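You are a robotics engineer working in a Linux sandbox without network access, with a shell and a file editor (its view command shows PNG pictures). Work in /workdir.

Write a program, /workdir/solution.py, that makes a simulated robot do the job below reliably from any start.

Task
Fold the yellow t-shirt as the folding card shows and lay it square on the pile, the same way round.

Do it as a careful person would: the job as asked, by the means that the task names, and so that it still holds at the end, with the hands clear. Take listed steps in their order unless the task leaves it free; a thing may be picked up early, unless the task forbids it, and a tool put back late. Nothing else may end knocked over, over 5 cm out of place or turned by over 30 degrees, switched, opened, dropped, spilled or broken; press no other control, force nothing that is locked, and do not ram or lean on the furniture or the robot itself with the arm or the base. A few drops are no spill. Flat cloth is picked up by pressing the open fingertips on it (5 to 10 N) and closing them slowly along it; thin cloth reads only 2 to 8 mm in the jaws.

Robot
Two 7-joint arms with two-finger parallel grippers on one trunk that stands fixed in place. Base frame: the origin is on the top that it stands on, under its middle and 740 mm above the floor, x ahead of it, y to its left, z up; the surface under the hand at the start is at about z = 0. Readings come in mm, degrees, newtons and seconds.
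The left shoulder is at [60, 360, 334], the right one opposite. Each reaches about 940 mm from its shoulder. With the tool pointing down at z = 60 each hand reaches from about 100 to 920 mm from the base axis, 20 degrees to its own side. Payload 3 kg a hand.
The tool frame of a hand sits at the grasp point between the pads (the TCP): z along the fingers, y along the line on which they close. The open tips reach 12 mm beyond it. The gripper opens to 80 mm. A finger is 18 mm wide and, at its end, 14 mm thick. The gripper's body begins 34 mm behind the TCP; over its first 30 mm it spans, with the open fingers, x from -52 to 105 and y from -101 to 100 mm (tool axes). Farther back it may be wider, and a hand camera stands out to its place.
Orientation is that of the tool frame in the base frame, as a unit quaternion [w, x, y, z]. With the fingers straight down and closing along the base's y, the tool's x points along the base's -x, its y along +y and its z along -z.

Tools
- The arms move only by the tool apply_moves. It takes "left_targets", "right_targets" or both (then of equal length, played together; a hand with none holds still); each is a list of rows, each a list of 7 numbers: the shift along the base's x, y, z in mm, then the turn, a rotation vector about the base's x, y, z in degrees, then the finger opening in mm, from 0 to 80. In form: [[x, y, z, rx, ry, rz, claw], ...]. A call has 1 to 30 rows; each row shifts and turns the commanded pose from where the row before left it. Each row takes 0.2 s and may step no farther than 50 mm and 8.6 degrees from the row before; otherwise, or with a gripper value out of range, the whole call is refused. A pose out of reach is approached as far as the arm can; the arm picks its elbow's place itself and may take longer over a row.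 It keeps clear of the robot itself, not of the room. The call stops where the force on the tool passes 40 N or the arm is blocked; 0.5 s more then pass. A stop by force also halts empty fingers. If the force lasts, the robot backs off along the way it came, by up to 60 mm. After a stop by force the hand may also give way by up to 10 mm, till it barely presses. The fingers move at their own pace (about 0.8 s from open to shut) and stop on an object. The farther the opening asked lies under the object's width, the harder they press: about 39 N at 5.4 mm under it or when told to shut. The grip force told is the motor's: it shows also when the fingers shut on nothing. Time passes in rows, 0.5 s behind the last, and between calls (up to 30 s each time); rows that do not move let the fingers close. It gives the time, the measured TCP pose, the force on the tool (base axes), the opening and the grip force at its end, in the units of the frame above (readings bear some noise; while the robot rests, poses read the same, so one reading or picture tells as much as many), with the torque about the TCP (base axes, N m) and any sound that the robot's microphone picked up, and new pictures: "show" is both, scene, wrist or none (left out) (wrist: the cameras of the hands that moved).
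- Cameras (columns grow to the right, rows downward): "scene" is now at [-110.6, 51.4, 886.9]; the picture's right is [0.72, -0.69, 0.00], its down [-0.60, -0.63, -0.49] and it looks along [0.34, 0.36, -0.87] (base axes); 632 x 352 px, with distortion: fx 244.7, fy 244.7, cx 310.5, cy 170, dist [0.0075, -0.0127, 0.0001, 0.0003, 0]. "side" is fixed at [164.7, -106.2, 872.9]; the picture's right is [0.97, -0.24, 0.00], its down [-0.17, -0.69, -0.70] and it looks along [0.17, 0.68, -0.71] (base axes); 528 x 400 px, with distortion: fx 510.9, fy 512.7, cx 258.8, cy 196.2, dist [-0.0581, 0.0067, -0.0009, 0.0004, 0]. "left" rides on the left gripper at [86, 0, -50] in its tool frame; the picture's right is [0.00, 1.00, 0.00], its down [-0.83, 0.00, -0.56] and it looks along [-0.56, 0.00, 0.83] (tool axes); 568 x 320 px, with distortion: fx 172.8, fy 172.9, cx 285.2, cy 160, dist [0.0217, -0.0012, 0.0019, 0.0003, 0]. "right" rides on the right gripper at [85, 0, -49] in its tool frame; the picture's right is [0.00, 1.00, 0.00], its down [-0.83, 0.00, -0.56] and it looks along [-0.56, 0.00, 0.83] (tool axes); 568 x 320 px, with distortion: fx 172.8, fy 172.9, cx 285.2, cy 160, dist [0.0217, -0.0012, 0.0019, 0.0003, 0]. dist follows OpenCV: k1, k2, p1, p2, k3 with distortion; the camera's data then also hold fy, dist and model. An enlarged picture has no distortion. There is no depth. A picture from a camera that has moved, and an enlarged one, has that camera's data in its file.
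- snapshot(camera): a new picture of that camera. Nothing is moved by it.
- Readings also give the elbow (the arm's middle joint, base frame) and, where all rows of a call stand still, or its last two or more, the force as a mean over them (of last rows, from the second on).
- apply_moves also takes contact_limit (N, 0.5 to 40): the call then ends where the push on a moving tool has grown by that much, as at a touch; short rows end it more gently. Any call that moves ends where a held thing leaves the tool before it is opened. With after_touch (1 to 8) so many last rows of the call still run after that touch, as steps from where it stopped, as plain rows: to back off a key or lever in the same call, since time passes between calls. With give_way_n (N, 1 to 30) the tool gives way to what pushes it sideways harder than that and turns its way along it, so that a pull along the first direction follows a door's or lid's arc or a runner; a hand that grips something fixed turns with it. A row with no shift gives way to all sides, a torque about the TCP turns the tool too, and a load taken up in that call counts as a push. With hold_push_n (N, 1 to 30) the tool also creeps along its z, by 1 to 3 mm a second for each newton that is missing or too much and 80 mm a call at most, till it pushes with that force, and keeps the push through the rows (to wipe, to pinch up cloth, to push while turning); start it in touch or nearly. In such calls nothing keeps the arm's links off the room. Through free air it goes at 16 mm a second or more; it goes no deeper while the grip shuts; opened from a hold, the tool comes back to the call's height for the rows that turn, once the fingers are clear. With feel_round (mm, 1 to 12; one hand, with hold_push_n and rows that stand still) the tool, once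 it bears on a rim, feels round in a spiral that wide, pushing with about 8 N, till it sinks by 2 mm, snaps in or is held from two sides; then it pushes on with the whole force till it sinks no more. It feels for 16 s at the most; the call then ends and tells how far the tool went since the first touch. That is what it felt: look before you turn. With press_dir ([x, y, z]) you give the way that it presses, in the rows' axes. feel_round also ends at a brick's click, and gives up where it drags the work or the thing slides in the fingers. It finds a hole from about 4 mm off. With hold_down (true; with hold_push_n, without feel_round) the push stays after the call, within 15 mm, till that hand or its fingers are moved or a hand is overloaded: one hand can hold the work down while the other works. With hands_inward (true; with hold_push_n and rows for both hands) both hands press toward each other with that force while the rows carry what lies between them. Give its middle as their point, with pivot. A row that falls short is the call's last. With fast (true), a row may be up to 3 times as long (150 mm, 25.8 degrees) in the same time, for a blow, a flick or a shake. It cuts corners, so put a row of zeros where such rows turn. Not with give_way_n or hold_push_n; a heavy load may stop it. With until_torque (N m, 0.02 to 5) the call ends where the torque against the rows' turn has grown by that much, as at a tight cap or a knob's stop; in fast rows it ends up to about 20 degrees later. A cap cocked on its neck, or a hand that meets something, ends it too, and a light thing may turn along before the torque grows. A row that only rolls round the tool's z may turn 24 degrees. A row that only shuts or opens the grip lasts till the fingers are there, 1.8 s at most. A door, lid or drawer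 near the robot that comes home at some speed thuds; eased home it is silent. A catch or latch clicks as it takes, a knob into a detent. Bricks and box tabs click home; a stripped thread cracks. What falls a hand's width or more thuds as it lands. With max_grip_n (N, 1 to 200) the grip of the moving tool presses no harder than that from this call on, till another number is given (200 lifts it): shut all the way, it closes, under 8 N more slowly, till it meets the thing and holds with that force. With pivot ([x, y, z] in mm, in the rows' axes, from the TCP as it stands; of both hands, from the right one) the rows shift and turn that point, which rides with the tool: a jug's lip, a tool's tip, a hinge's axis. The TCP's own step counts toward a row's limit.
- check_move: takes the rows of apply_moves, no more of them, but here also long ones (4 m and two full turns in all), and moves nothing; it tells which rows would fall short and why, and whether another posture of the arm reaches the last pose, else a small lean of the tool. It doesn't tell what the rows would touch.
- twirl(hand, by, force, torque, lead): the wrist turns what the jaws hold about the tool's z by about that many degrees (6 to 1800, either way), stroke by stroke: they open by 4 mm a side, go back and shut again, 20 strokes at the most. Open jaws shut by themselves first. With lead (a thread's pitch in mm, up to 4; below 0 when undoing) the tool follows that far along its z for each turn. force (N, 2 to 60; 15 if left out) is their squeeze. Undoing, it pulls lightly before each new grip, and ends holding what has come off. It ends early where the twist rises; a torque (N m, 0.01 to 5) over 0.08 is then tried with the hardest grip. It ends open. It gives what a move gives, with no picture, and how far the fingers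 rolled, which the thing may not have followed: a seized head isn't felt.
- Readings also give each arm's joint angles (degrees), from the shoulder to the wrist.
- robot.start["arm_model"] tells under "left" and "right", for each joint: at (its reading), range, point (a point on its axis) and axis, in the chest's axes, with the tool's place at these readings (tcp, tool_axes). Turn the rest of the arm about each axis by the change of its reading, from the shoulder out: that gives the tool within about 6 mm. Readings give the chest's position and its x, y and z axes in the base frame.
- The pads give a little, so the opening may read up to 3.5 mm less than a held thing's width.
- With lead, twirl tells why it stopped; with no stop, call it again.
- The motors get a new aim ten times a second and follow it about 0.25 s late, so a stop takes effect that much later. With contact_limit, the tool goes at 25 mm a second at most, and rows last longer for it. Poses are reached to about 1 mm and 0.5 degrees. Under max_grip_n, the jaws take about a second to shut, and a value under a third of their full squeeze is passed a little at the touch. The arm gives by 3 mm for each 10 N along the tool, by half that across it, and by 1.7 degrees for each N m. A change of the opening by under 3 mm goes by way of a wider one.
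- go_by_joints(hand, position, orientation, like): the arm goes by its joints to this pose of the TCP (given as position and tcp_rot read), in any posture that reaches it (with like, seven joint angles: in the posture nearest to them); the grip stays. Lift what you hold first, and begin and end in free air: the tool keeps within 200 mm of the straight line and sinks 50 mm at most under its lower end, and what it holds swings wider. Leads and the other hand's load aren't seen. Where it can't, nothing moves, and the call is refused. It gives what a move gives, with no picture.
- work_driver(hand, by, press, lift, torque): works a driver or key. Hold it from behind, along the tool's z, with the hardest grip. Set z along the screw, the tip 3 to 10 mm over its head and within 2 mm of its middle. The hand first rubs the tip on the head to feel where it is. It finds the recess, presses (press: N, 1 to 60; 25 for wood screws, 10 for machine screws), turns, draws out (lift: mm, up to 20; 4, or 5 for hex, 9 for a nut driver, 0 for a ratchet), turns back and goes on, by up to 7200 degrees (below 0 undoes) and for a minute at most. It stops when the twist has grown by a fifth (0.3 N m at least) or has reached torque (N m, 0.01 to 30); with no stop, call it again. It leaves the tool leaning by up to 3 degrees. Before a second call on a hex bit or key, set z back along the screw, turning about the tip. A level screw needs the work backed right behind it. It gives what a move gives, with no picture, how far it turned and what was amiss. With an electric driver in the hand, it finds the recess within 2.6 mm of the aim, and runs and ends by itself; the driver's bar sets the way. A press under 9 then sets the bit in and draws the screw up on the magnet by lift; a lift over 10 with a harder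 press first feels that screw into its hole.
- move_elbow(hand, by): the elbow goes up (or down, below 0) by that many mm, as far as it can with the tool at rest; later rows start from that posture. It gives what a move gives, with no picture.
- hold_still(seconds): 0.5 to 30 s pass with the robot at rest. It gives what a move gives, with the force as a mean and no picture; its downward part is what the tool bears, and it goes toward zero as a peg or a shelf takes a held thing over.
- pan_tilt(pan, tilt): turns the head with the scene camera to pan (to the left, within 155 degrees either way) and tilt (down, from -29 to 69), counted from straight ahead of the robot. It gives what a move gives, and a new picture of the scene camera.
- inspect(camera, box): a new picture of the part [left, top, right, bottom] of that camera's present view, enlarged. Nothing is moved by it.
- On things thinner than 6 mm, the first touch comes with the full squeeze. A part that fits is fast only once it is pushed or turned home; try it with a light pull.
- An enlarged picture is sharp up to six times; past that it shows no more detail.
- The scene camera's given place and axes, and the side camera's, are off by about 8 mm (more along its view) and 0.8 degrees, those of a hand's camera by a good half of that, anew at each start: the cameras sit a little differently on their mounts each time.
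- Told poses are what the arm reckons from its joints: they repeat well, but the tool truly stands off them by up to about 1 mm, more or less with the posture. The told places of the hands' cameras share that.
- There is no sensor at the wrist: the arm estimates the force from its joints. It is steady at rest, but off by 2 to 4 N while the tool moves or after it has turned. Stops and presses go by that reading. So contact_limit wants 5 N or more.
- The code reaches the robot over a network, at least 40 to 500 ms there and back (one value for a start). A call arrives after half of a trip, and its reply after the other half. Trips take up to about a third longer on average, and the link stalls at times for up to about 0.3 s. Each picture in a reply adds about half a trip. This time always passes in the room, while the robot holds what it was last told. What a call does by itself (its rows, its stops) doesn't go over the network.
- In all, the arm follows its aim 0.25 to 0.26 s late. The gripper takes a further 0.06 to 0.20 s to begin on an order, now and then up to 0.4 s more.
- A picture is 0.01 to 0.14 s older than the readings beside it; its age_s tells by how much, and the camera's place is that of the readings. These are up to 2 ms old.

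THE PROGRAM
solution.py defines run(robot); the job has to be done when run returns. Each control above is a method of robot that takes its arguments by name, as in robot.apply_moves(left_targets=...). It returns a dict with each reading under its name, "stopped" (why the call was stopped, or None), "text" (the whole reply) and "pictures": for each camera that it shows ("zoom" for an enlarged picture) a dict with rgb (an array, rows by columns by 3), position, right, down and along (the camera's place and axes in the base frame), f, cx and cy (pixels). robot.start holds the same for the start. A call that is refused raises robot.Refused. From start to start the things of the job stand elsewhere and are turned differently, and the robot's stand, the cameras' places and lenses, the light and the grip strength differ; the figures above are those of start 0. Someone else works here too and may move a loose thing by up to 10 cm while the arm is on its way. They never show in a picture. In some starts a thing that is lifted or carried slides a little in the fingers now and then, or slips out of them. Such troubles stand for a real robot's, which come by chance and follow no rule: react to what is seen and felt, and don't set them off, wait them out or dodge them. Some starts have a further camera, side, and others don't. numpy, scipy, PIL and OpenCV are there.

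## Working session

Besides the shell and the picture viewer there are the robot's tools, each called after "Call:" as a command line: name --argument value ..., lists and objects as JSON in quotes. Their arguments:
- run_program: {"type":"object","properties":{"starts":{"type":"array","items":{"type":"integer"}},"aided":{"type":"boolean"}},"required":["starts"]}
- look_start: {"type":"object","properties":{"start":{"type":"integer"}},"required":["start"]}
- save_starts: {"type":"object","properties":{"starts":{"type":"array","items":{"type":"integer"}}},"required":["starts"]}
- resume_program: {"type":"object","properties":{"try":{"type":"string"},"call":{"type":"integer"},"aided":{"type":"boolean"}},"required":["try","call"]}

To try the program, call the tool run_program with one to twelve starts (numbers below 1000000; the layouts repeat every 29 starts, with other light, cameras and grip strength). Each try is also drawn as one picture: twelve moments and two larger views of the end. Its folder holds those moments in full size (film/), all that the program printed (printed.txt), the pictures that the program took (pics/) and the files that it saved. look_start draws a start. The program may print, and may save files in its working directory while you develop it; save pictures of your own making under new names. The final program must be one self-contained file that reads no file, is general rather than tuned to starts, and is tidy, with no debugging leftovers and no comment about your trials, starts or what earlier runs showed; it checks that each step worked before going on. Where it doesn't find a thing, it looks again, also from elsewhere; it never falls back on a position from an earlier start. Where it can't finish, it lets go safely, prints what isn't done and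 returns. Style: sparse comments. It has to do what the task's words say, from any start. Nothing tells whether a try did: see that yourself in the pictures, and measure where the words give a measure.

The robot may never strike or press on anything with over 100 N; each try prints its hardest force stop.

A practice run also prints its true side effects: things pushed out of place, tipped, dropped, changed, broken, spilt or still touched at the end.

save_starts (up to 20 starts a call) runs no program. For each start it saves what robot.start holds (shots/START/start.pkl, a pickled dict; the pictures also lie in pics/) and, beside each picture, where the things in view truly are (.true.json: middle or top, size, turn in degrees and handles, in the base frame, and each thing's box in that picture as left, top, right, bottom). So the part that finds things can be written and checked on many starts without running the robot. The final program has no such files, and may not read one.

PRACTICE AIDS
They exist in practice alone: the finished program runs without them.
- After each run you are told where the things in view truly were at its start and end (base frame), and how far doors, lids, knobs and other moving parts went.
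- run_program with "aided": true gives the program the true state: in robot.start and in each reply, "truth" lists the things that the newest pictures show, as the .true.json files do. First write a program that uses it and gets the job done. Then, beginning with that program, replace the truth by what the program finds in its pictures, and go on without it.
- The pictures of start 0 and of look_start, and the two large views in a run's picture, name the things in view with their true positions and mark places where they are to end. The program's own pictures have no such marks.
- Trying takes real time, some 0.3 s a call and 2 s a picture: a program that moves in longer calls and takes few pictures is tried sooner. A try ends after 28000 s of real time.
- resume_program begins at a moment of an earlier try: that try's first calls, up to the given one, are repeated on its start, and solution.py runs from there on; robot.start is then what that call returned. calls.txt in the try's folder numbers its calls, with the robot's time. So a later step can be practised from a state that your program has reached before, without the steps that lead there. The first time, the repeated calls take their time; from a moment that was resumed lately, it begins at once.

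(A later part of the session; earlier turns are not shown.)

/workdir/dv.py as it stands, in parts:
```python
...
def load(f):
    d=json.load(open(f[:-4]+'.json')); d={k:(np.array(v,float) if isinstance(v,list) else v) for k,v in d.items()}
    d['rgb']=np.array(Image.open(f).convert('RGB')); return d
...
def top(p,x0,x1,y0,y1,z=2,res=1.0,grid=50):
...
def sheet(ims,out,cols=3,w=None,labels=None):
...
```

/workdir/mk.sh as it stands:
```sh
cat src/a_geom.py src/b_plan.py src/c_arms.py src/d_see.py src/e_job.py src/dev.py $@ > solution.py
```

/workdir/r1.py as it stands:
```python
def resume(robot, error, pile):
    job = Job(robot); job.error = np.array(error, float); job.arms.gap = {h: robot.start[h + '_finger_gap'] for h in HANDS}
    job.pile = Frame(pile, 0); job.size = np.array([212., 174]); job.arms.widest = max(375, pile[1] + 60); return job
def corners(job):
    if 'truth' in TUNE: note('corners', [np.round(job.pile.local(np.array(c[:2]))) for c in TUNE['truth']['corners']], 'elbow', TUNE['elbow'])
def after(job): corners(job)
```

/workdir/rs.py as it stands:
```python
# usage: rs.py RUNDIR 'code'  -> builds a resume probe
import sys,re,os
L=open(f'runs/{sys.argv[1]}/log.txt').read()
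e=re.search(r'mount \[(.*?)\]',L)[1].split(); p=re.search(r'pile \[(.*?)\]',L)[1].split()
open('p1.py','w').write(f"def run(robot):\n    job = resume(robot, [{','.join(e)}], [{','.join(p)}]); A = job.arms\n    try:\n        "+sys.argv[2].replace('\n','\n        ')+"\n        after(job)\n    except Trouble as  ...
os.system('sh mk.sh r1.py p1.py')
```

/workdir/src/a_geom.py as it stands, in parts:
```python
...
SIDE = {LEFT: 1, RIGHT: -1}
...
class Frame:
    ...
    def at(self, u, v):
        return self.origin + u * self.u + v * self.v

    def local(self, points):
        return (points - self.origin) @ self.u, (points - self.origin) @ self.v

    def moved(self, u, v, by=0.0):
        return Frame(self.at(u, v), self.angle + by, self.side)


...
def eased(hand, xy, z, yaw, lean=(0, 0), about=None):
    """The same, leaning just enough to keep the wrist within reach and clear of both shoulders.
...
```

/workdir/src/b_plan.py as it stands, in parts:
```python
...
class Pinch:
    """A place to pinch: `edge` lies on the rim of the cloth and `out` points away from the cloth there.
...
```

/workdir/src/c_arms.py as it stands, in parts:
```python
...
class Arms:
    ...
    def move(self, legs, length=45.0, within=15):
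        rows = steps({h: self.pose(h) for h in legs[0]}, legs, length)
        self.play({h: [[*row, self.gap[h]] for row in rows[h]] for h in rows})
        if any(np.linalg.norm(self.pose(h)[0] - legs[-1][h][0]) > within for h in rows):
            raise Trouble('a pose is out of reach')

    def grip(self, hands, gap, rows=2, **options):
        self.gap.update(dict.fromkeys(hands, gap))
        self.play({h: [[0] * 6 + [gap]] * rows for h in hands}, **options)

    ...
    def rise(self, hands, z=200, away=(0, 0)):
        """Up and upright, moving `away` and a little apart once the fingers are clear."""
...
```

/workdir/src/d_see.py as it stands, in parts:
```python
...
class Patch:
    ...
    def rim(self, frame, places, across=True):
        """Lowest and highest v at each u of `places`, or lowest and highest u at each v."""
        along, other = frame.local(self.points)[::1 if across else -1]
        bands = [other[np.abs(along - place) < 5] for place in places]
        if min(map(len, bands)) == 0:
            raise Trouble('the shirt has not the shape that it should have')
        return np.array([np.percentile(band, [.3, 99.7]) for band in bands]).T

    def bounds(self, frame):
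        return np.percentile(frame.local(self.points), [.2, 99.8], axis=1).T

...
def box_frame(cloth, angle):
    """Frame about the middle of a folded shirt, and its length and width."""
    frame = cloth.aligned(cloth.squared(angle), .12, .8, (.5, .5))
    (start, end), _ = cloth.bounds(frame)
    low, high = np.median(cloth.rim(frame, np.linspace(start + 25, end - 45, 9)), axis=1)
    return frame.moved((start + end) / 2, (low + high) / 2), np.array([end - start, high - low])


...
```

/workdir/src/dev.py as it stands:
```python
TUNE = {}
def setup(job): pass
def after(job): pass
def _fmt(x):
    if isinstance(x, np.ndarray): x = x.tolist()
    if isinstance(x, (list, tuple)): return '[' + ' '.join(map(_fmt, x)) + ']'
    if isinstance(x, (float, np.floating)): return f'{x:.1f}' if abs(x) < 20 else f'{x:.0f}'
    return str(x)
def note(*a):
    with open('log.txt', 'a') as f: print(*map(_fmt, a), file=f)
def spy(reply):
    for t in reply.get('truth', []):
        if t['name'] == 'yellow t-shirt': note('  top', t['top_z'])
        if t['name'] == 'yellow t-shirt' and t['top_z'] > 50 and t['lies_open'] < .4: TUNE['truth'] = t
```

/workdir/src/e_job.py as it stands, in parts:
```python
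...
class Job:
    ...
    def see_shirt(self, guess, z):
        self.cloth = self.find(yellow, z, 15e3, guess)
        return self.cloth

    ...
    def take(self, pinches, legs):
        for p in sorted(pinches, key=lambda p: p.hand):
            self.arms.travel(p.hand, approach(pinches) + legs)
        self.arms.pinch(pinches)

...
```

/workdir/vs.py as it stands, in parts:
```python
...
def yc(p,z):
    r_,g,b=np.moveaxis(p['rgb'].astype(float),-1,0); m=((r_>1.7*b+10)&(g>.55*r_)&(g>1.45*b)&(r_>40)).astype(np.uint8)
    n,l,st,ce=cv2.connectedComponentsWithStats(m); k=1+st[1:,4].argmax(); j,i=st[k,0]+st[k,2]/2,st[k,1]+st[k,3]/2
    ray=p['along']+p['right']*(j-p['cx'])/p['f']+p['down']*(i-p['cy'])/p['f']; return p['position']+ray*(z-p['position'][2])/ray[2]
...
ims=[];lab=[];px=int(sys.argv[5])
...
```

```bash
cd /workdir && cat p1.py mock.py m2.py vz.py; ls runs | tail -15; cat runs/037_start25/calls.txt | head -40; cat runs/037_start25/log.txt
```

```text
def run(robot):
    job = resume(robot, [1.8,2.3,-3.3,0.3,0.3,-0.1], [296,487]); A = job.arms
    try:
        job.see_shirt(np.array([450.,60]),4); job.stack(job.halve(job.fold_side(job.fold_sleeve(Frame([232,188],0,-1)))))
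        after(job)
    except Trouble as e: print(e); note('TROUBLE', e)
import pickle
exec(open('off.py').read())
for f in 'b_plan c_arms d_see e_job dev'.split(): exec(open(f'src/{f}.py').read())
note = lambda *a: None
mount_error = lambda p: np.zeros(6)
_patch = patch
def patch(p, *a): return _patch(p, *a) if p else J[0].truth
J = []
def poly(f, P):
    P = np.array([f.at(*p) for p in P]); m = np.zeros((600, 1100), np.uint8)
    cv2.fillPoly(m, [np.round(np.stack([P[:, 1] + 600, P[:, 0]], 1) / 1.5).astype(np.int32)], 1); i, j = np.nonzero(m)
    return Patch(np.stack([i * 1.5, j * 1.5 - 600], 1), 1.5)
HALF = [(0, 166), (266, 166), (258, 204), (346, 252), (411, 140), (440, 66), (452, 55), (435, 0)]
FOLD = [(-110, -91), (-110, 91), (85, 91), (110, 55), (95, 0), (110, -55), (85, -91)]
class Mock:
    class Refused(Exception): pass
    def __init__(s, n):
        s.W = layout(n); s.start = pickle.load(open(f'shots/{n}/start.pkl', 'rb')); s.q = {h: np.array(s.start[h + '_joint angles']) for h in HANDS}
        s.M = {}; s.stage = 'survey'; s.lean = {}
    def check(s, hands, kind):
        Sp = {h: spheres(h, s.q[h]) for h in HANDS}; M = {'arms': (dist(*Sp.values()) - 22, 0)}
        for h in hands:
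            M.update(single(s.W, h, [s.q[h]], 0))
        for k, (v, _) in M.items():
            if v < s.M.setdefault(s.stage, {}).get(k + kind, 1e9): s.M[s.stage][k + kind] = v
    def reply(s):
        r = dict(stopped=None, text='', left_elbow=[0,0,0], left_contact_force=[0,0,0], right_contact_force=[0,0,0])
        for h in HANDS:
            p, R, _, _ = chain(h, s.q[h]); r.update({h + '_position': p.tolist(), h + '_tcp_rot': np.roll(Rotation.from_matrix(R).as_quat(), 1), h + '_finger_gap': 4., h + '_joint angles': s.q[h]})
        return r
    def apply_moves(s, **k):
        T = {h: k[h + '_targets'] for h in HANDS if h + '_targets' in k}; G = {h: chain(h, s.q[h])[:2] for h in T}
        for i in range(len(next(iter(T.values())))):
            for h in T:
                r = np.array(T[h][i]); assert np.linalg.norm(r[:3]) <= 50 and np.linalg.norm(r[3:6]) <= 8.6 and 0 <= r[6] <= 80, r
                G[h] = G[h][0] + r[:3], turn(r[3:6]) @ G[h][1]; s.q[h] = follow(h, s.q[h], G[h], 3)
                e = np.linalg.norm(chain(h, s.q[h])[0] - G[h][0])
                if e > 4: s.M.setdefault(s.stage, {})[h[0] + 'reach'] = -e
                if G[h][0][2] < 25: s.lean[s.stage + h[0]] = max(s.lean.get(s.stage + h[0], 0), round(np.degrees(np.arccos(min(1, -G[h][1][2, 2])))))
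            s.check(T, '')
        return s.reply()
    def go_by_joints(s, hand, position, orientation, like):
        q0 = s.q[hand]
        for t in np.linspace(0, 1, 12): s.q[hand] = q0 + (np.array(like) - q0) * t; s.check([hand], 'J')
        e = np.linalg.norm(chain(hand, s.q[hand])[0] - position)
        if e > 3: s.M.setdefault(s.stage, {})[hand[0] + 'ik'] = -e
        return s.reply()
    def inspect(s, **k): return dict(pictures=dict(zoom=None))
Arms.press = lambda s, p: None
class Dry(Job):
    def find(s, colour, z, area, guess):
        s.picture = s.arms.look(guess); W = s.robot.W
        return poly(W['pile'], FOLD) if colour is red else s.truth
    def survey(s):
        J[:] = [s]
        s.truth = poly(s.robot.W['shirt'], HALF + [(u, -v) for u, v in HALF[::-1]]); super().survey()
    def flip(s):
        s.robot.stage = 'flip'; s.f = f = flipping_lane(spread_frame(s.cloth)); s.f = f = f.moved(0, -135, 6 * f.side)
        s.truth = poly(f, [(0, 0), (0, 268), (266, 259), (258, 296), (335, 339), (411, 232), (452, 147), (435, 92), (452, 37), (430, 0)]); return super().flip()
    def fold_sleeve(s, lane):
        s.robot.stage = 'sleeve'; return super().fold_sleeve(lane)
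    def fold_side(s, lane):
        s.robot.stage = 'side'; s.shape = [(-225, -92), (-225, 92), (200, 92), (227, 55), (210, 0), (227, -55), (200, -92)]; s.f = s.f.moved(225, 92)
        s.truth = poly(s.f, s.shape); return super().fold_side(lane)
    def slide(s, a, b, k, *f):
        st = s.robot.stage; s.robot.stage += 'S'; super().slide(a, b, k, *f); s.robot.stage = st; s.f = b; s.truth = poly(b, s.shape)
        P = s.truth.points[::20]; m = room(s.robot.W, np.c_[P, np.zeros((len(P), 2))])
        for k, v in m.items(): s.robot.M[st + 'S']['cloth' + k] = v
    def take(s, pinches, legs, *a):
        super().take(pinches, legs, *a)
        if s.robot.stage == 'sleeve': s.truth = poly(s.f, [(0, 0), (0, 268), (266, 259), (390, 255), (411, 232), (452, 147), (435, 92), (452, 37), (430, 0)])
        if s.robot.stage == 'halve': s.shape = FOLD; s.truth = poly(s.f.moved(5, 0, 180), FOLD)
        if s.robot.stage == 'stack': s.truth = poly(s.robot.W['pile'], FOLD); s.alpha = bearing(pulling_way(s.pile)) - s.pile.angle
    def halve(s, a): s.robot.stage = 'halve'; return super().halve(a)
    def stack(s, a): s.robot.stage = 'stack'; return super().stack(a)
if __name__ == '__main__':
    for n in map(int, sys.argv[1:]):
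        r = Mock(n); j = Dry(r); j.survey(); j.stack(j.halve(j.fold_side(j.fold_sleeve(j.flip()))))
        print(n, r.W['o'], 'a', round(j.alpha), {k: v for k, v in r.lean.items() if v > 5}, ' | '.join(st + ' ' + ' '.join(f'{k}={v:.0f}' for k, v in M.items() if v < 14) for st, M in r.M.items() if min(M.values()) < 14))
exec(open('mock.py').read().split("if __name__")[0])
n, st, h = int(sys.argv[1]), sys.argv[2], sys.argv[3]
r = Mock(n); c = r.check; last = [None]
def check(hands, kind):
    c(hands, kind)
    if r.stage == st and h in hands and (last[0] is None or np.abs(r.q[h] - last[0]).max() > int(sys.argv[4])):
        last[0] = r.q[h]; p, R, P, _ = chain(h, r.q[h]); print(kind or ' ', r.q[h], p, round(np.degrees(np.arccos(min(1, -R[2, 2])))), P[3])
r.check = check
j = Dry(r); j.survey(); j.stack(j.halve(j.fold_side(j.fold_sleeve(j.flip()))))
import sys
from dv import *
def runs(run):
    return sorted(glob.glob(f'runs/{run}_start*'),key=lambda d:int(d.split('start')[1]))
def views(d):
    out=[]
    for f in sorted(glob.glob(d+'/pics/*zoom.png')):
        p=load(f)
        if p['along'][2]<-0.97 and p['position'][2]>300 and p['f']<1500: out.append(p)
    return out
if __name__=='__main__':
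    ims=[];lab=[]
    box=eval(sys.argv[4]) if len(sys.argv)>4 else (170,690,-270,270,2.1)
    for d in runs(sys.argv[1]):
        v=views(d)
        for k in map(int,sys.argv[2].split(',')):
            ims.append(top(v[k],*box[:4],res=box[4],z=8,grid=0) if k<len(v) else np.zeros((9,9,3),np.uint8)); lab.append(d.split('start')[1]+':%d'%k)
    sheet(ims,'pics/s.png',int(sys.argv[3]) if len(sys.argv)>3 else 6,labels=lab)
036_start4
036_start8
036_start9
037_start1
037_start12
037_start13
037_start14
037_start17
037_start2
037_start20
037_start23
037_start25
037_start26
037_start4
037_start8
1 1.3 s apply_moves
2 3.4 s go_by_joints
3 6.1 s go_by_joints
4 6.4 s inspect
5 12.1 s go_by_joints
6 12.4 s inspect
7 17.1 s go_by_joints
8 17.4 s inspect
9 19.7 s go_by_joints
10 20.0 s inspect
11 24.0 s go_by_joints
12 26.9 s go_by_joints
13 28.9 s apply_moves
14 30.1 s apply_moves
15 31.3 s apply_moves
16 32.5 s apply_moves
17 34.3 s apply_moves
18 38.1 s apply_moves
19 44.9 s apply_moves
20 46.7 s apply_moves
21 48.1 s apply_moves
22 49.5 s apply_moves
23 52.4 s go_by_joints
24 53.8 s apply_moves
25 56.0 s go_by_joints
26 56.3 s inspect
27 58.7 s go_by_joints
28 61.6 s go_by_joints
29 63.5 s apply_moves
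30 64.7 s apply_moves
31 65.9 s apply_moves
32 68.2 s apply_moves
33 72.1 s apply_moves
34 73.9 s apply_moves
35 75.3 s apply_moves
36 77.7 s apply_moves
37 80.9 s go_by_joints
38 83.2 s go_by_joints
39 83.5 s inspect
40 87.2 s go_by_joints
  top 8.0
  top 8.0
  top 8.0
mount [1.8 2.3 -3.3 0.3 0.3 -0.1] [1.2 4.7] [0.3 0.8]
  top 8.0
pile [296 487] -25 [211 173]
spread [206 85] 4.0 438 245 165 382 159448
  press 3 [15.2 14.2] [1.5 2.4] [2.4 4.6]
 shut [3.6 3.0]
  top 28
half [231 198] 0.3 438 [251 251 252] 327 339 collar 85
  press 2 [14.9 15.6] [1.1 2.4] [2.4 6.7]
 shut [3.9 3.6]
  top 36
strip [450 104] 0.3 [434 186] [[186 188 188 185 182]]
  press 3 [15.0 15.4] [2.3 2.3] [9.9 4.6]
 shut [5.4 6.3]
  top 37
  top 37
bundle [386 102] 180 [220 201] [[220 222]]
  top 37
pile [296 487] -25 [211 174]
  top 35
ready [-1.6 5.5] -2.0 [217 195] [[217 224]] alpha 140
  press 3 [18.8] [3.5] [13.0]
 shut [6.6]
lower [2.6 0.4 2.5]
  top 75
placed [-8.8 -6.5] -3.9 [218 196] [[-116 100] [-113 93]]
corners [[-114 -96] [93 -95] [82 84] [-105 93]] elbow 474
```

Call:
resume_program --try "037_start25" --call 26 --aided true

```text
start 25: the program ran to its end; ended at 198 s after 69 calls; force stops 0; side effects: none; picture: runs/038_start25/film.png
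truly, at the start (base frame, mm): yellow t-shirt middle [436.0, 100.0, 2.0], its own corners (two of the hem, then the upper outer ends) [[193.0, 250.0, 2.0], [217.0, -82.0, 2.0], [568.0, -143.0, 3.0], [533.0, 360.0, 3.0]], the middle of its top edge [639.0, 115.0, 2.0], 100% lying open; folding card middle [586.0, 550.0, 107.0], turned -91.0 degrees; folded red t-shirt middle [298.0, 484.0, 31.0], turned -116.0 degrees; folded blue t-shirt middle [307.0, 488.0, 10.0], turned -119.0 degrees; small wire guard middle [350.0, -310.0, 77.0], turned -90.0 degrees; spinner nut middle [350.0, -310.0, 61.0], turned -90.0 degrees; black thumb nut middle [264.0, -224.0, 70.0], turned -90.0 degrees; cracked propeller middle [350.0, -310.0, 40.0], turned -70.0 degrees; leaflet middle [689.0, -400.0, 133.0], turned -90.0 degrees; black thumb nut middle [436.0, -396.0, 70.0], turned -90.0 degrees; exhaust fan middle [350.0, -310.0, 37.0], turned -90.0 degrees
truly, at the end (base frame, mm): yellow t-shirt middle [276.0, 491.0, 54.0], its own corners (two of the hem, then the upper outer ends) [[363.0, 478.0, 50.0], [343.0, 418.0, 48.0], [219.0, 398.0, 42.0], [286.0, 516.0, 57.0]], the middle of its top edge [372.0, 440.0, 43.0], 29% lying open; black thumb nut middle [436.0, -396.0, 70.0], turned -90.0 degrees; small wire guard middle [350.0, -310.0, 77.0], turned -90.0 degrees; spinner nut middle [350.0, -310.0, 61.0], turned -90.0 degrees; folded red t-shirt middle [298.0, 484.0, 31.0], turned -116.0 degrees; cracked propeller middle [350.0, -310.0, 40.0], turned -70.0 degrees; exhaust fan middle [350.0, -310.0, 37.0], turned -90.0 degrees; folded blue t-shirt middle [307.0, 488.0, 10.0], turned -119.0 degrees; folding card middle [586.0, 550.0, 107.0], turned -91.0 degrees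; black thumb nut middle [264.0, -224.0, 70.0], turned -90.0 degrees; scrap tray middle [472.0, -550.0, 13.0], turned -90.0 degrees; new propeller middle [270.0, -535.0, 13.0], turned -93.0 degrees; leaflet middle [689.0, -400.0, 133.0], turned -90.0 degrees
```

```bash
cd /workdir && cat runs/038_start25/log.txt; ls runs/038_start25 runs/038_start25/pics
```

```text
  top 28
half [231 200] 0.0 446 [252 252 252] 329 339 collar 86
 shut [3.6]
  top 29
sleeve 252 [247 248 248 248 245]
 shut [3.0 4.5]
  top 35
strip [451 101] -0.7 [434 189] [[184 191 192 191 188]]
 shut [5.1 6.3]
  top 52
  top 52
bundle [386 101] 177 [219 192] [[219 202]]
  top 52
pile [296 487] -25 [211 174]
  top 45
ready [0.5 2.2] -3.0 [218 193] [[218 203]] alpha 140
 shut [7.8]
lower [2.0 0.1 2.4]
  top 89
placed [-11.6 -6.7] -6.5 [220 198] [[-118 92] [-109 102]]
corners [[-115 -99] [72 -112] [68 87] [-99 102]] elbow 472
runs/038_start25:
calls.txt
film
film.png
log.txt
pics
printed.txt
solution.py

runs/038_start25/pics:
035_zoom.json
035_zoom.png
036_left.json
036_left.png
039_zoom.json
039_zoom.png
053_zoom.json
053_zoom.png
071_zoom.json
071_zoom.png
091_zoom.json
091_zoom.png
093_zoom.json
093_zoom.png
095_zoom.json
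095_zoom.png
105_zoom.json
105_zoom.png
122_zoom.json
122_zoom.png
```

View /workdir/runs/038_start25/film.png

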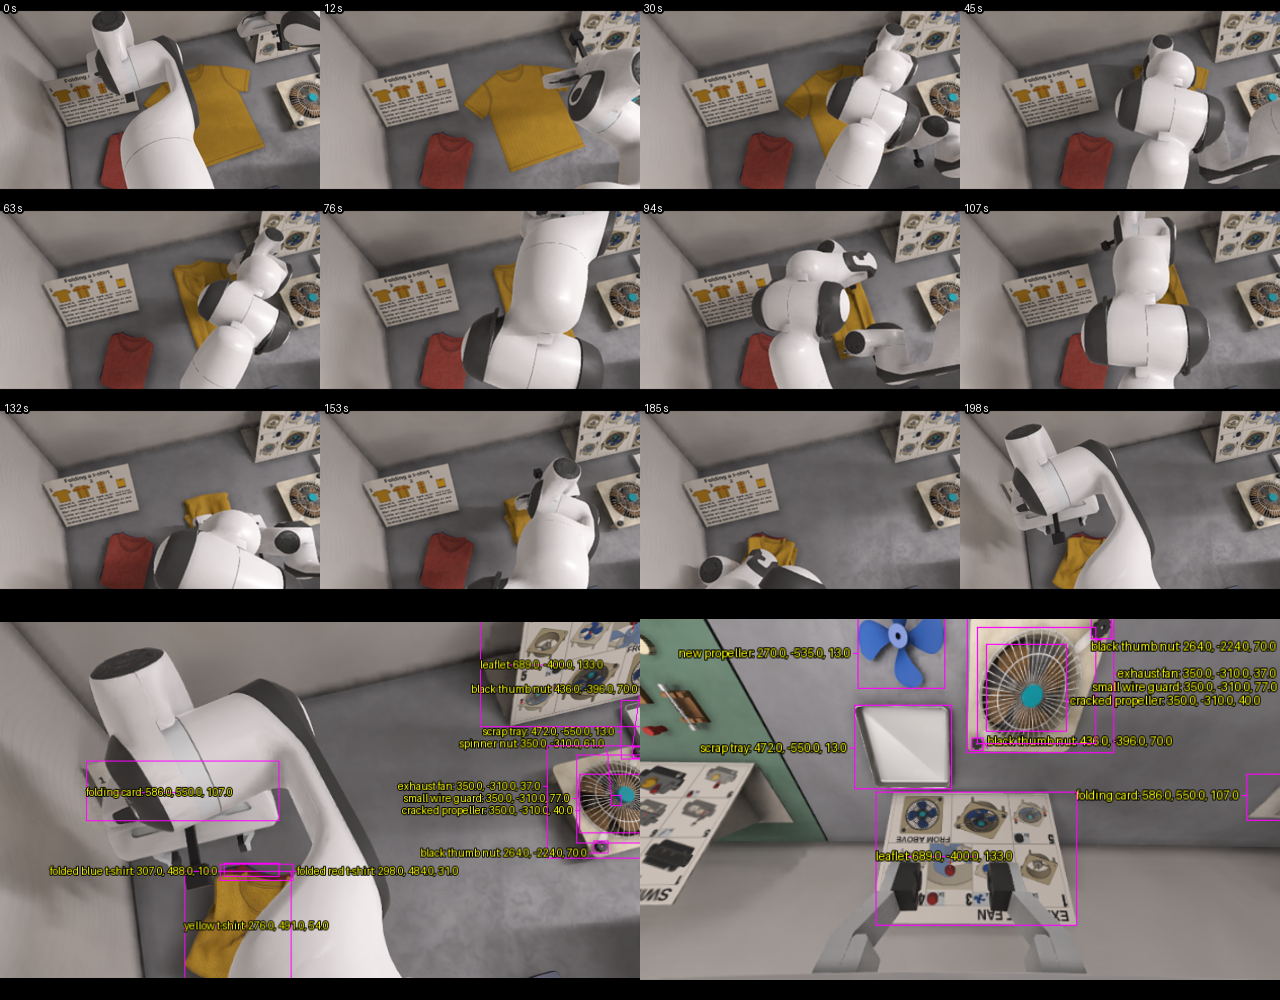

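```bash
cd /workdir && cat > va.py <<'E'
import sys
from vz import *
exec(open('vs.py').read().split("Z=dict")[0].split("# usage")[1].split("\n",1)[1])
# usage: va.py RUNDIR idx,z,half ... : top views of the zoom pictures
d='runs/'+sys.argv[1]; v=[load(f) for f in sorted(glob.glob(d+'/pics/*zoom.png'))]; ims=[];lab=[]
for a in sys.argv[4:]:
    k,z,hf=map(int,a.split(',')); p=v[k]; c=yc(p,z); px=int(sys.argv[3])
    ims.append(top(p,c[0]-hf,c[0]+hf,c[1]-hf,c[1]+hf,res=2*hf/px,z=z,grid=0)); lab.append(a)
sheet(ims,'pics/s.png',int(sys.argv[2]),labels=lab)
E
python va.py 038_start25 3 420 1,4,250 2,6,250 3,10,250 5,18,150 7,18,150 8,58,150
```

```text
(no output)
```

View /workdir/pics/s.png

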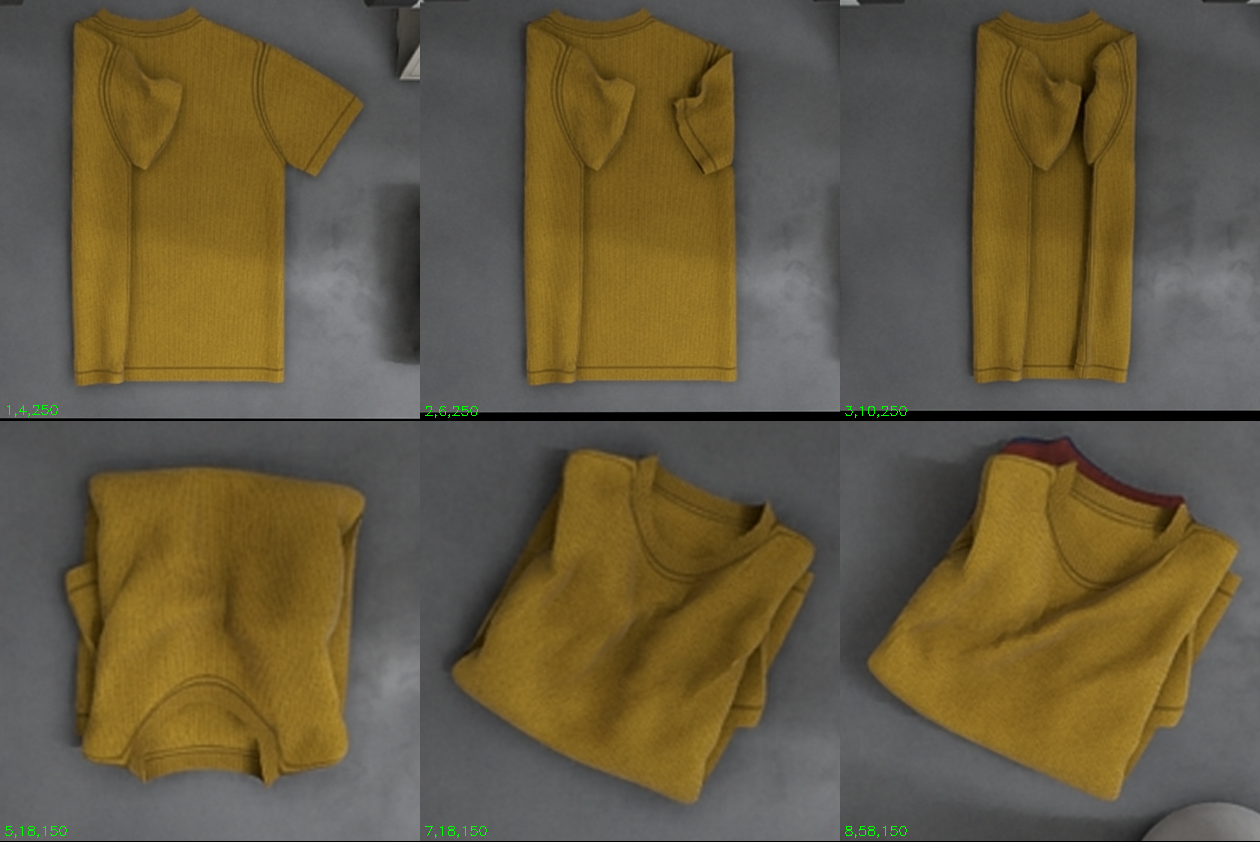

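```bash
cd /workdir && cp -r src src_037 && cat > b1.py <<'E'
def hem_up(job, angle):
    A = job.arms
    strip, size = box_frame(job.cloth, angle)
    note('strip', strip.origin, strip.angle, size)
    strip = strip.moved(-size[0] / 2, 0)
    aside = size[1] / 2 - TUNE.get('haside', 18)
    hems, tops = job.cloth.rim(strip, [aside, -aside], across=False)
    pinches = [Pinch(h, strip.at(u, aside * SIDE[h]), -strip.u, strip.angle - 90 * SIDE[h], TUNE.get('hdeep', 34), 6, 16, lean=2, push=6) for h, u in zip(HANDS, hems)]
    end = np.mean(tops) - pinches[0].depth + TUNE.get('hend', 0); start = np.mean([strip.local(p.spot)[0] for p in pinches])
    note('hems', hems, tops, start, end)
    arch = [(start + 10, 55, 0), (start + 70, 115, .1), (start + 150, 160, .3), (end - 150, 150, .6), (end - 70, 95, .9), (end, 50, 1), (end + 45, 45, 1)]
    legs = [{p.hand: eased(p.hand, p.spot + (u - start) * strip.u, z, p.yaw, share * (-15 * strip.u - 7 * SIDE[p.hand] * strip.v)) for p in pinches} for u, z, share in arch]
    job.take(pinches, legs)
    A.move(legs[:-1], 22)
    A.grip(HANDS, 36)
    A.move(legs[-1:], 14, 40)
    A.rise(HANDS)
    job.see_shirt(strip.at(330, 0), 18)
    return strip.angle

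def turn_over(job, angle):
    A = job.arms
    box, size = box_frame(job.cloth, angle)
    note('packet', box.origin, box.angle, size, np.diff(job.cloth.bounds(box)).T)
    box = box.moved(-size[0] / 2, 0)
    aside = size[1] / 2 - TUNE.get('taside', 18)
    tops = job.cloth.rim(box, [aside, -aside], across=False)[1]
    pinches = [Pinch(h, box.at(top, aside * SIDE[h]), box.u, box.angle - 90 * SIDE[h], TUNE.get('tdeep', 46), 8, 22, lean=5, push=10) for h, top in zip(HANDS, tops)]
    start = np.mean([box.local(p.spot)[0] for p in pinches])
    note('tops', tops, start)
    arch = TUNE.get('tarch', lambda s: [(s, 60, 0), (s - 20, 130, 0), (s - 50, 185, 0), (s - 100, 175, .2), (s - 170, 135, .5), (s - 240, 85, .8), (s - 295, 55, 1), (s - 345, 48, 1)])(start)
    legs = [{p.hand: eased(p.hand, p.spot + (u - start) * box.u, z, p.yaw, share * (15 * box.u - 7 * SIDE[p.hand] * box.v)) for p in pinches} for u, z, share in arch]
    job.take(pinches, legs)
    A.move(legs[:3], 22); job.robot.snapshot(camera='scene')
    with suppress(Exception): job.robot.snapshot(camera='side')
    A.move(legs[3:-1], 22)
    A.grip(HANDS, 36)
    A.move(legs[-1:], 14, 40)
    A.rise(HANDS, away=60 * box.u)
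    job.see_shirt(box.at(-30, 0), 18)
    b, size = box_frame(job.cloth, box.angle + 180)
    note('bundle', b.origin, b.angle, size, np.diff(job.cloth.bounds(b)).T)
    return box.angle + 180
E
sed -i "s/sh mk.sh r1.py p1.py/sh mk.sh r1.py b1.py p1.py/" rs.py
python rs.py 037_start25 "job.see_shirt(np.array([450.,100]),10); turn_over(job, hem_up(job, 0))"
```

```text
(no output)
```

Call:
resume_program --try "037_start25" --call 39 --aided true

```text
start 25: the program ran to its end; ended at 156 s after 37 calls; force stops 0; side effects: none; picture: runs/039_start25/film.png
truly, at the start (base frame, mm): yellow t-shirt middle [436.0, 100.0, 2.0], its own corners (two of the hem, then the upper outer ends) [[193.0, 250.0, 2.0], [217.0, -82.0, 2.0], [568.0, -143.0, 3.0], [533.0, 360.0, 3.0]], the middle of its top edge [639.0, 115.0, 2.0], 100% lying open; folding card middle [586.0, 550.0, 107.0], turned -91.0 degrees; folded red t-shirt middle [298.0, 484.0, 31.0], turned -116.0 degrees; folded blue t-shirt middle [307.0, 488.0, 10.0], turned -119.0 degrees; small wire guard middle [350.0, -310.0, 77.0], turned -90.0 degrees; spinner nut middle [350.0, -310.0, 61.0], turned -90.0 degrees; black thumb nut middle [264.0, -224.0, 70.0], turned -90.0 degrees; cracked propeller middle [350.0, -310.0, 40.0], turned -70.0 degrees; leaflet middle [689.0, -400.0, 133.0], turned -90.0 degrees; black thumb nut middle [436.0, -396.0, 70.0], turned -90.0 degrees; exhaust fan middle [350.0, -310.0, 37.0], turned -90.0 degrees
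truly, at the end (base frame, mm): yellow t-shirt middle [395.0, 125.0, 18.0], its own corners (two of the hem, then the upper outer ends) [[264.0, 50.0, 14.0], [251.0, 122.0, 19.0], [400.0, 118.0, 42.0], [394.0, 112.0, 5.0]], the middle of its top edge [349.0, 172.0, 32.0], 29% lying open; black thumb nut middle [436.0, -396.0, 70.0], turned -90.0 degrees; small wire guard middle [350.0, -310.0, 77.0], turned -90.0 degrees; spinner nut middle [350.0, -310.0, 61.0], turned -90.0 degrees; cracked propeller middle [350.0, -310.0, 40.0], turned -70.0 degrees; exhaust fan middle [350.0, -310.0, 37.0], turned -90.0 degrees; black thumb nut middle [264.0, -224.0, 70.0], turned -90.0 degrees; scrap tray middle [472.0, -550.0, 13.0], turned -90.0 degrees; new propeller middle [270.0, -535.0, 13.0], turned -93.0 degrees; leaflet middle [689.0, -400.0, 133.0], turned -90.0 degrees
```

```bash
cd /workdir; d=$(ls -d runs/* | tail -1); cat $d/log.txt; python va.py ${d#runs/} 3 420 1,10,250 2,18,150 3,18,150
```

```text
  top 36
strip [450 104] 0.3 [434 186]
hems [-1.5 -0.9] [429 422] 33 392
 shut [5.1 3.9]
  top 38
packet [560 106] 0.0 [207 185] [[207 185]]
tops [207 208] 162
 shut [6.6 6.6]
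  top 84
bundle [370 111] 188 [225 184] [[225 185]]
corners [[-49 -301] [-25 -484] [176 -452] [168 -273]] elbow 462
```

View /workdir/pics/s.png

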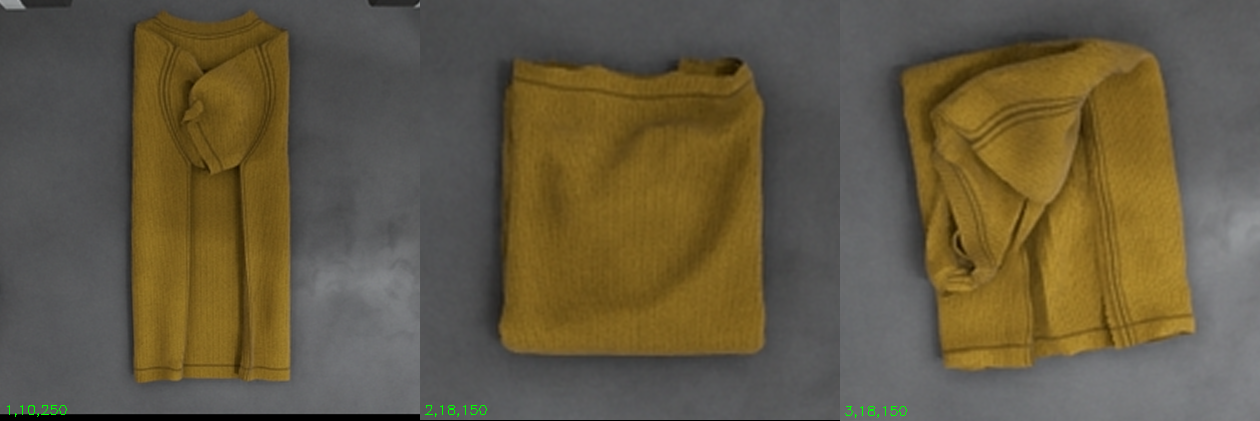

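```bash
cd /workdir && python rs.py 037_start25 "TUNE['hend']=-28; job.see_shirt(np.array([450.,100]),10); turn_over(job, hem_up(job, 0))"
cat > lv.sh <<'E'
d=$(ls -d runs/* | tail -1); cat $d/log.txt; python va.py ${d#runs/} $@
E
```

```text
(no output)
```

Call:
resume_program --try "037_start25" --call 39 --aided true

```text
start 25: the program ran to its end; ended at 154 s after 35 calls; force stops 0; side effects: none; picture: runs/040_start25/film.png
truly, at the start (base frame, mm): yellow t-shirt middle [436.0, 100.0, 2.0], its own corners (two of the hem, then the upper outer ends) [[193.0, 250.0, 2.0], [217.0, -82.0, 2.0], [568.0, -143.0, 3.0], [533.0, 360.0, 3.0]], the middle of its top edge [639.0, 115.0, 2.0], 100% lying open; folding card middle [586.0, 550.0, 107.0], turned -91.0 degrees; folded red t-shirt middle [298.0, 484.0, 31.0], turned -116.0 degrees; folded blue t-shirt middle [307.0, 488.0, 10.0], turned -119.0 degrees; small wire guard middle [350.0, -310.0, 77.0], turned -90.0 degrees; spinner nut middle [350.0, -310.0, 61.0], turned -90.0 degrees; black thumb nut middle [264.0, -224.0, 70.0], turned -90.0 degrees; cracked propeller middle [350.0, -310.0, 40.0], turned -70.0 degrees; leaflet middle [689.0, -400.0, 133.0], turned -90.0 degrees; black thumb nut middle [436.0, -396.0, 70.0], turned -90.0 degrees; exhaust fan middle [350.0, -310.0, 37.0], turned -90.0 degrees
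truly, at the end (base frame, mm): yellow t-shirt middle [364.0, 104.0, 12.0], its own corners (two of the hem, then the upper outer ends) [[253.0, 69.0, 14.0], [257.0, 134.0, 14.0], [335.0, 79.0, 24.0], [336.0, 121.0, 6.0]], the middle of its top edge [262.0, 114.0, 7.0], 27% lying open; black thumb nut middle [436.0, -396.0, 70.0], turned -90.0 degrees; small wire guard middle [350.0, -310.0, 77.0], turned -90.0 degrees; spinner nut middle [350.0, -310.0, 61.0], turned -90.0 degrees; cracked propeller middle [350.0, -310.0, 40.0], turned -70.0 degrees; exhaust fan middle [350.0, -310.0, 37.0], turned -90.0 degrees; black thumb nut middle [264.0, -224.0, 70.0], turned -90.0 degrees; scrap tray middle [472.0, -550.0, 13.0], turned -90.0 degrees; new propeller middle [270.0, -535.0, 13.0], turned -93.0 degrees; leaflet middle [689.0, -400.0, 133.0], turned -90.0 degrees
```

```bash
cd /workdir && sh lv.sh 3 420 2,18,150 3,18,150
```

```text
  top 36
strip [450 105] 0.4 [434 186]
hems [-1.5 -1.0] [429 422] 33 363
 shut [4.2 6.3]
  top 40
packet [550 106] 0.0 [222 184] [[222 186]]
tops [216 208] 166
 shut [7.8 6.6]
  top 37
bundle [360 105] 178 [203 185] [[203 186]]
```

View /workdir/pics/s.png

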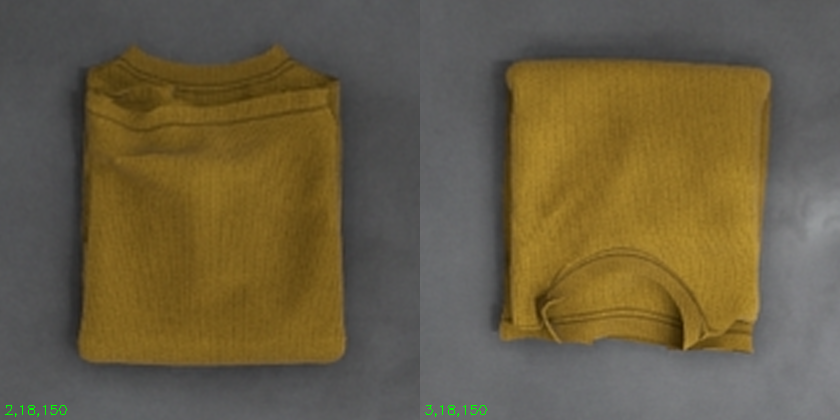

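```bash
cd /workdir && grep -n inspect runs/040_start25/calls.txt; python rs.py 037_start25 "TUNE['tarch']=lambda s: [(s, 60, 0), (s, 130, 0), (s-5, 190, 0), (s - 55, 175, .2), (s - 120, 135, .5), (s - 175, 85, .8), (s - 225, 50, 1), (s - 277, 45, 1)]; job.see_shirt(np.array([560.,100]),10); turn_over(job, 0)"
```

```text
4:4 6.4 s inspect
6:6 12.4 s inspect
8:8 17.4 s inspect
10:10 20.0 s inspect
26:26 56.3 s inspect
39:39 83.5 s inspect
42:42 85.4 s inspect
55:55 116.4 s inspect
74:74 153.5 s inspect
```

Call:
resume_program --try "040_start25" --call 55 --aided true

```text
start 25: the program ran to its end; ended at 156 s after 22 calls; force stops 0; side effects: none; picture: runs/041_start25/film.png
truly, at the start (base frame, mm): yellow t-shirt middle [436.0, 100.0, 2.0], its own corners (two of the hem, then the upper outer ends) [[193.0, 250.0, 2.0], [217.0, -82.0, 2.0], [568.0, -143.0, 3.0], [533.0, 360.0, 3.0]], the middle of its top edge [639.0, 115.0, 2.0], 100% lying open; folding card middle [586.0, 550.0, 107.0], turned -91.0 degrees; folded red t-shirt middle [298.0, 484.0, 31.0], turned -116.0 degrees; folded blue t-shirt middle [307.0, 488.0, 10.0], turned -119.0 degrees; small wire guard middle [350.0, -310.0, 77.0], turned -90.0 degrees; spinner nut middle [350.0, -310.0, 61.0], turned -90.0 degrees; black thumb nut middle [264.0, -224.0, 70.0], turned -90.0 degrees; cracked propeller middle [350.0, -310.0, 40.0], turned -70.0 degrees; leaflet middle [689.0, -400.0, 133.0], turned -90.0 degrees; black thumb nut middle [436.0, -396.0, 70.0], turned -90.0 degrees; exhaust fan middle [350.0, -310.0, 37.0], turned -90.0 degrees
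truly, at the end (base frame, mm): yellow t-shirt middle [452.0, 95.0, 12.0], its own corners (two of the hem, then the upper outer ends) [[336.0, 76.0, 15.0], [349.0, 135.0, 13.0], [426.0, 70.0, 22.0], [436.0, 119.0, 6.0]], the middle of its top edge [354.0, 120.0, 7.0], 27% lying open; black thumb nut middle [436.0, -396.0, 70.0], turned -90.0 degrees; small wire guard middle [350.0, -310.0, 77.0], turned -90.0 degrees; spinner nut middle [350.0, -310.0, 61.0], turned -90.0 degrees; cracked propeller middle [350.0, -310.0, 40.0], turned -70.0 degrees; exhaust fan middle [350.0, -310.0, 37.0], turned -90.0 degrees; black thumb nut middle [264.0, -224.0, 70.0], turned -90.0 degrees; scrap tray middle [472.0, -550.0, 13.0], turned -90.0 degrees; new propeller middle [270.0, -535.0, 13.0], turned -93.0 degrees; leaflet middle [689.0, -400.0, 133.0], turned -90.0 degrees
```

```bash
cd /workdir && sh lv.sh 3 420 1,18,150 2,18,150; ls $(ls -d runs/* | tail -1)/pics
```

```text
  top 40
packet [551 106] 0.0 [226 187] [[226 189]]
tops [220 213] 171
 shut [6.9 8.1]
  top 35
bundle [446 97] 171 [206 186] [[206 187]]
076_zoom.json
076_zoom.png
077_left.json
077_left.png
080_zoom.json
080_zoom.png
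092_scene.json
092_scene.png
093_side.json
093_side.png
103_zoom.json
103_zoom.png
```

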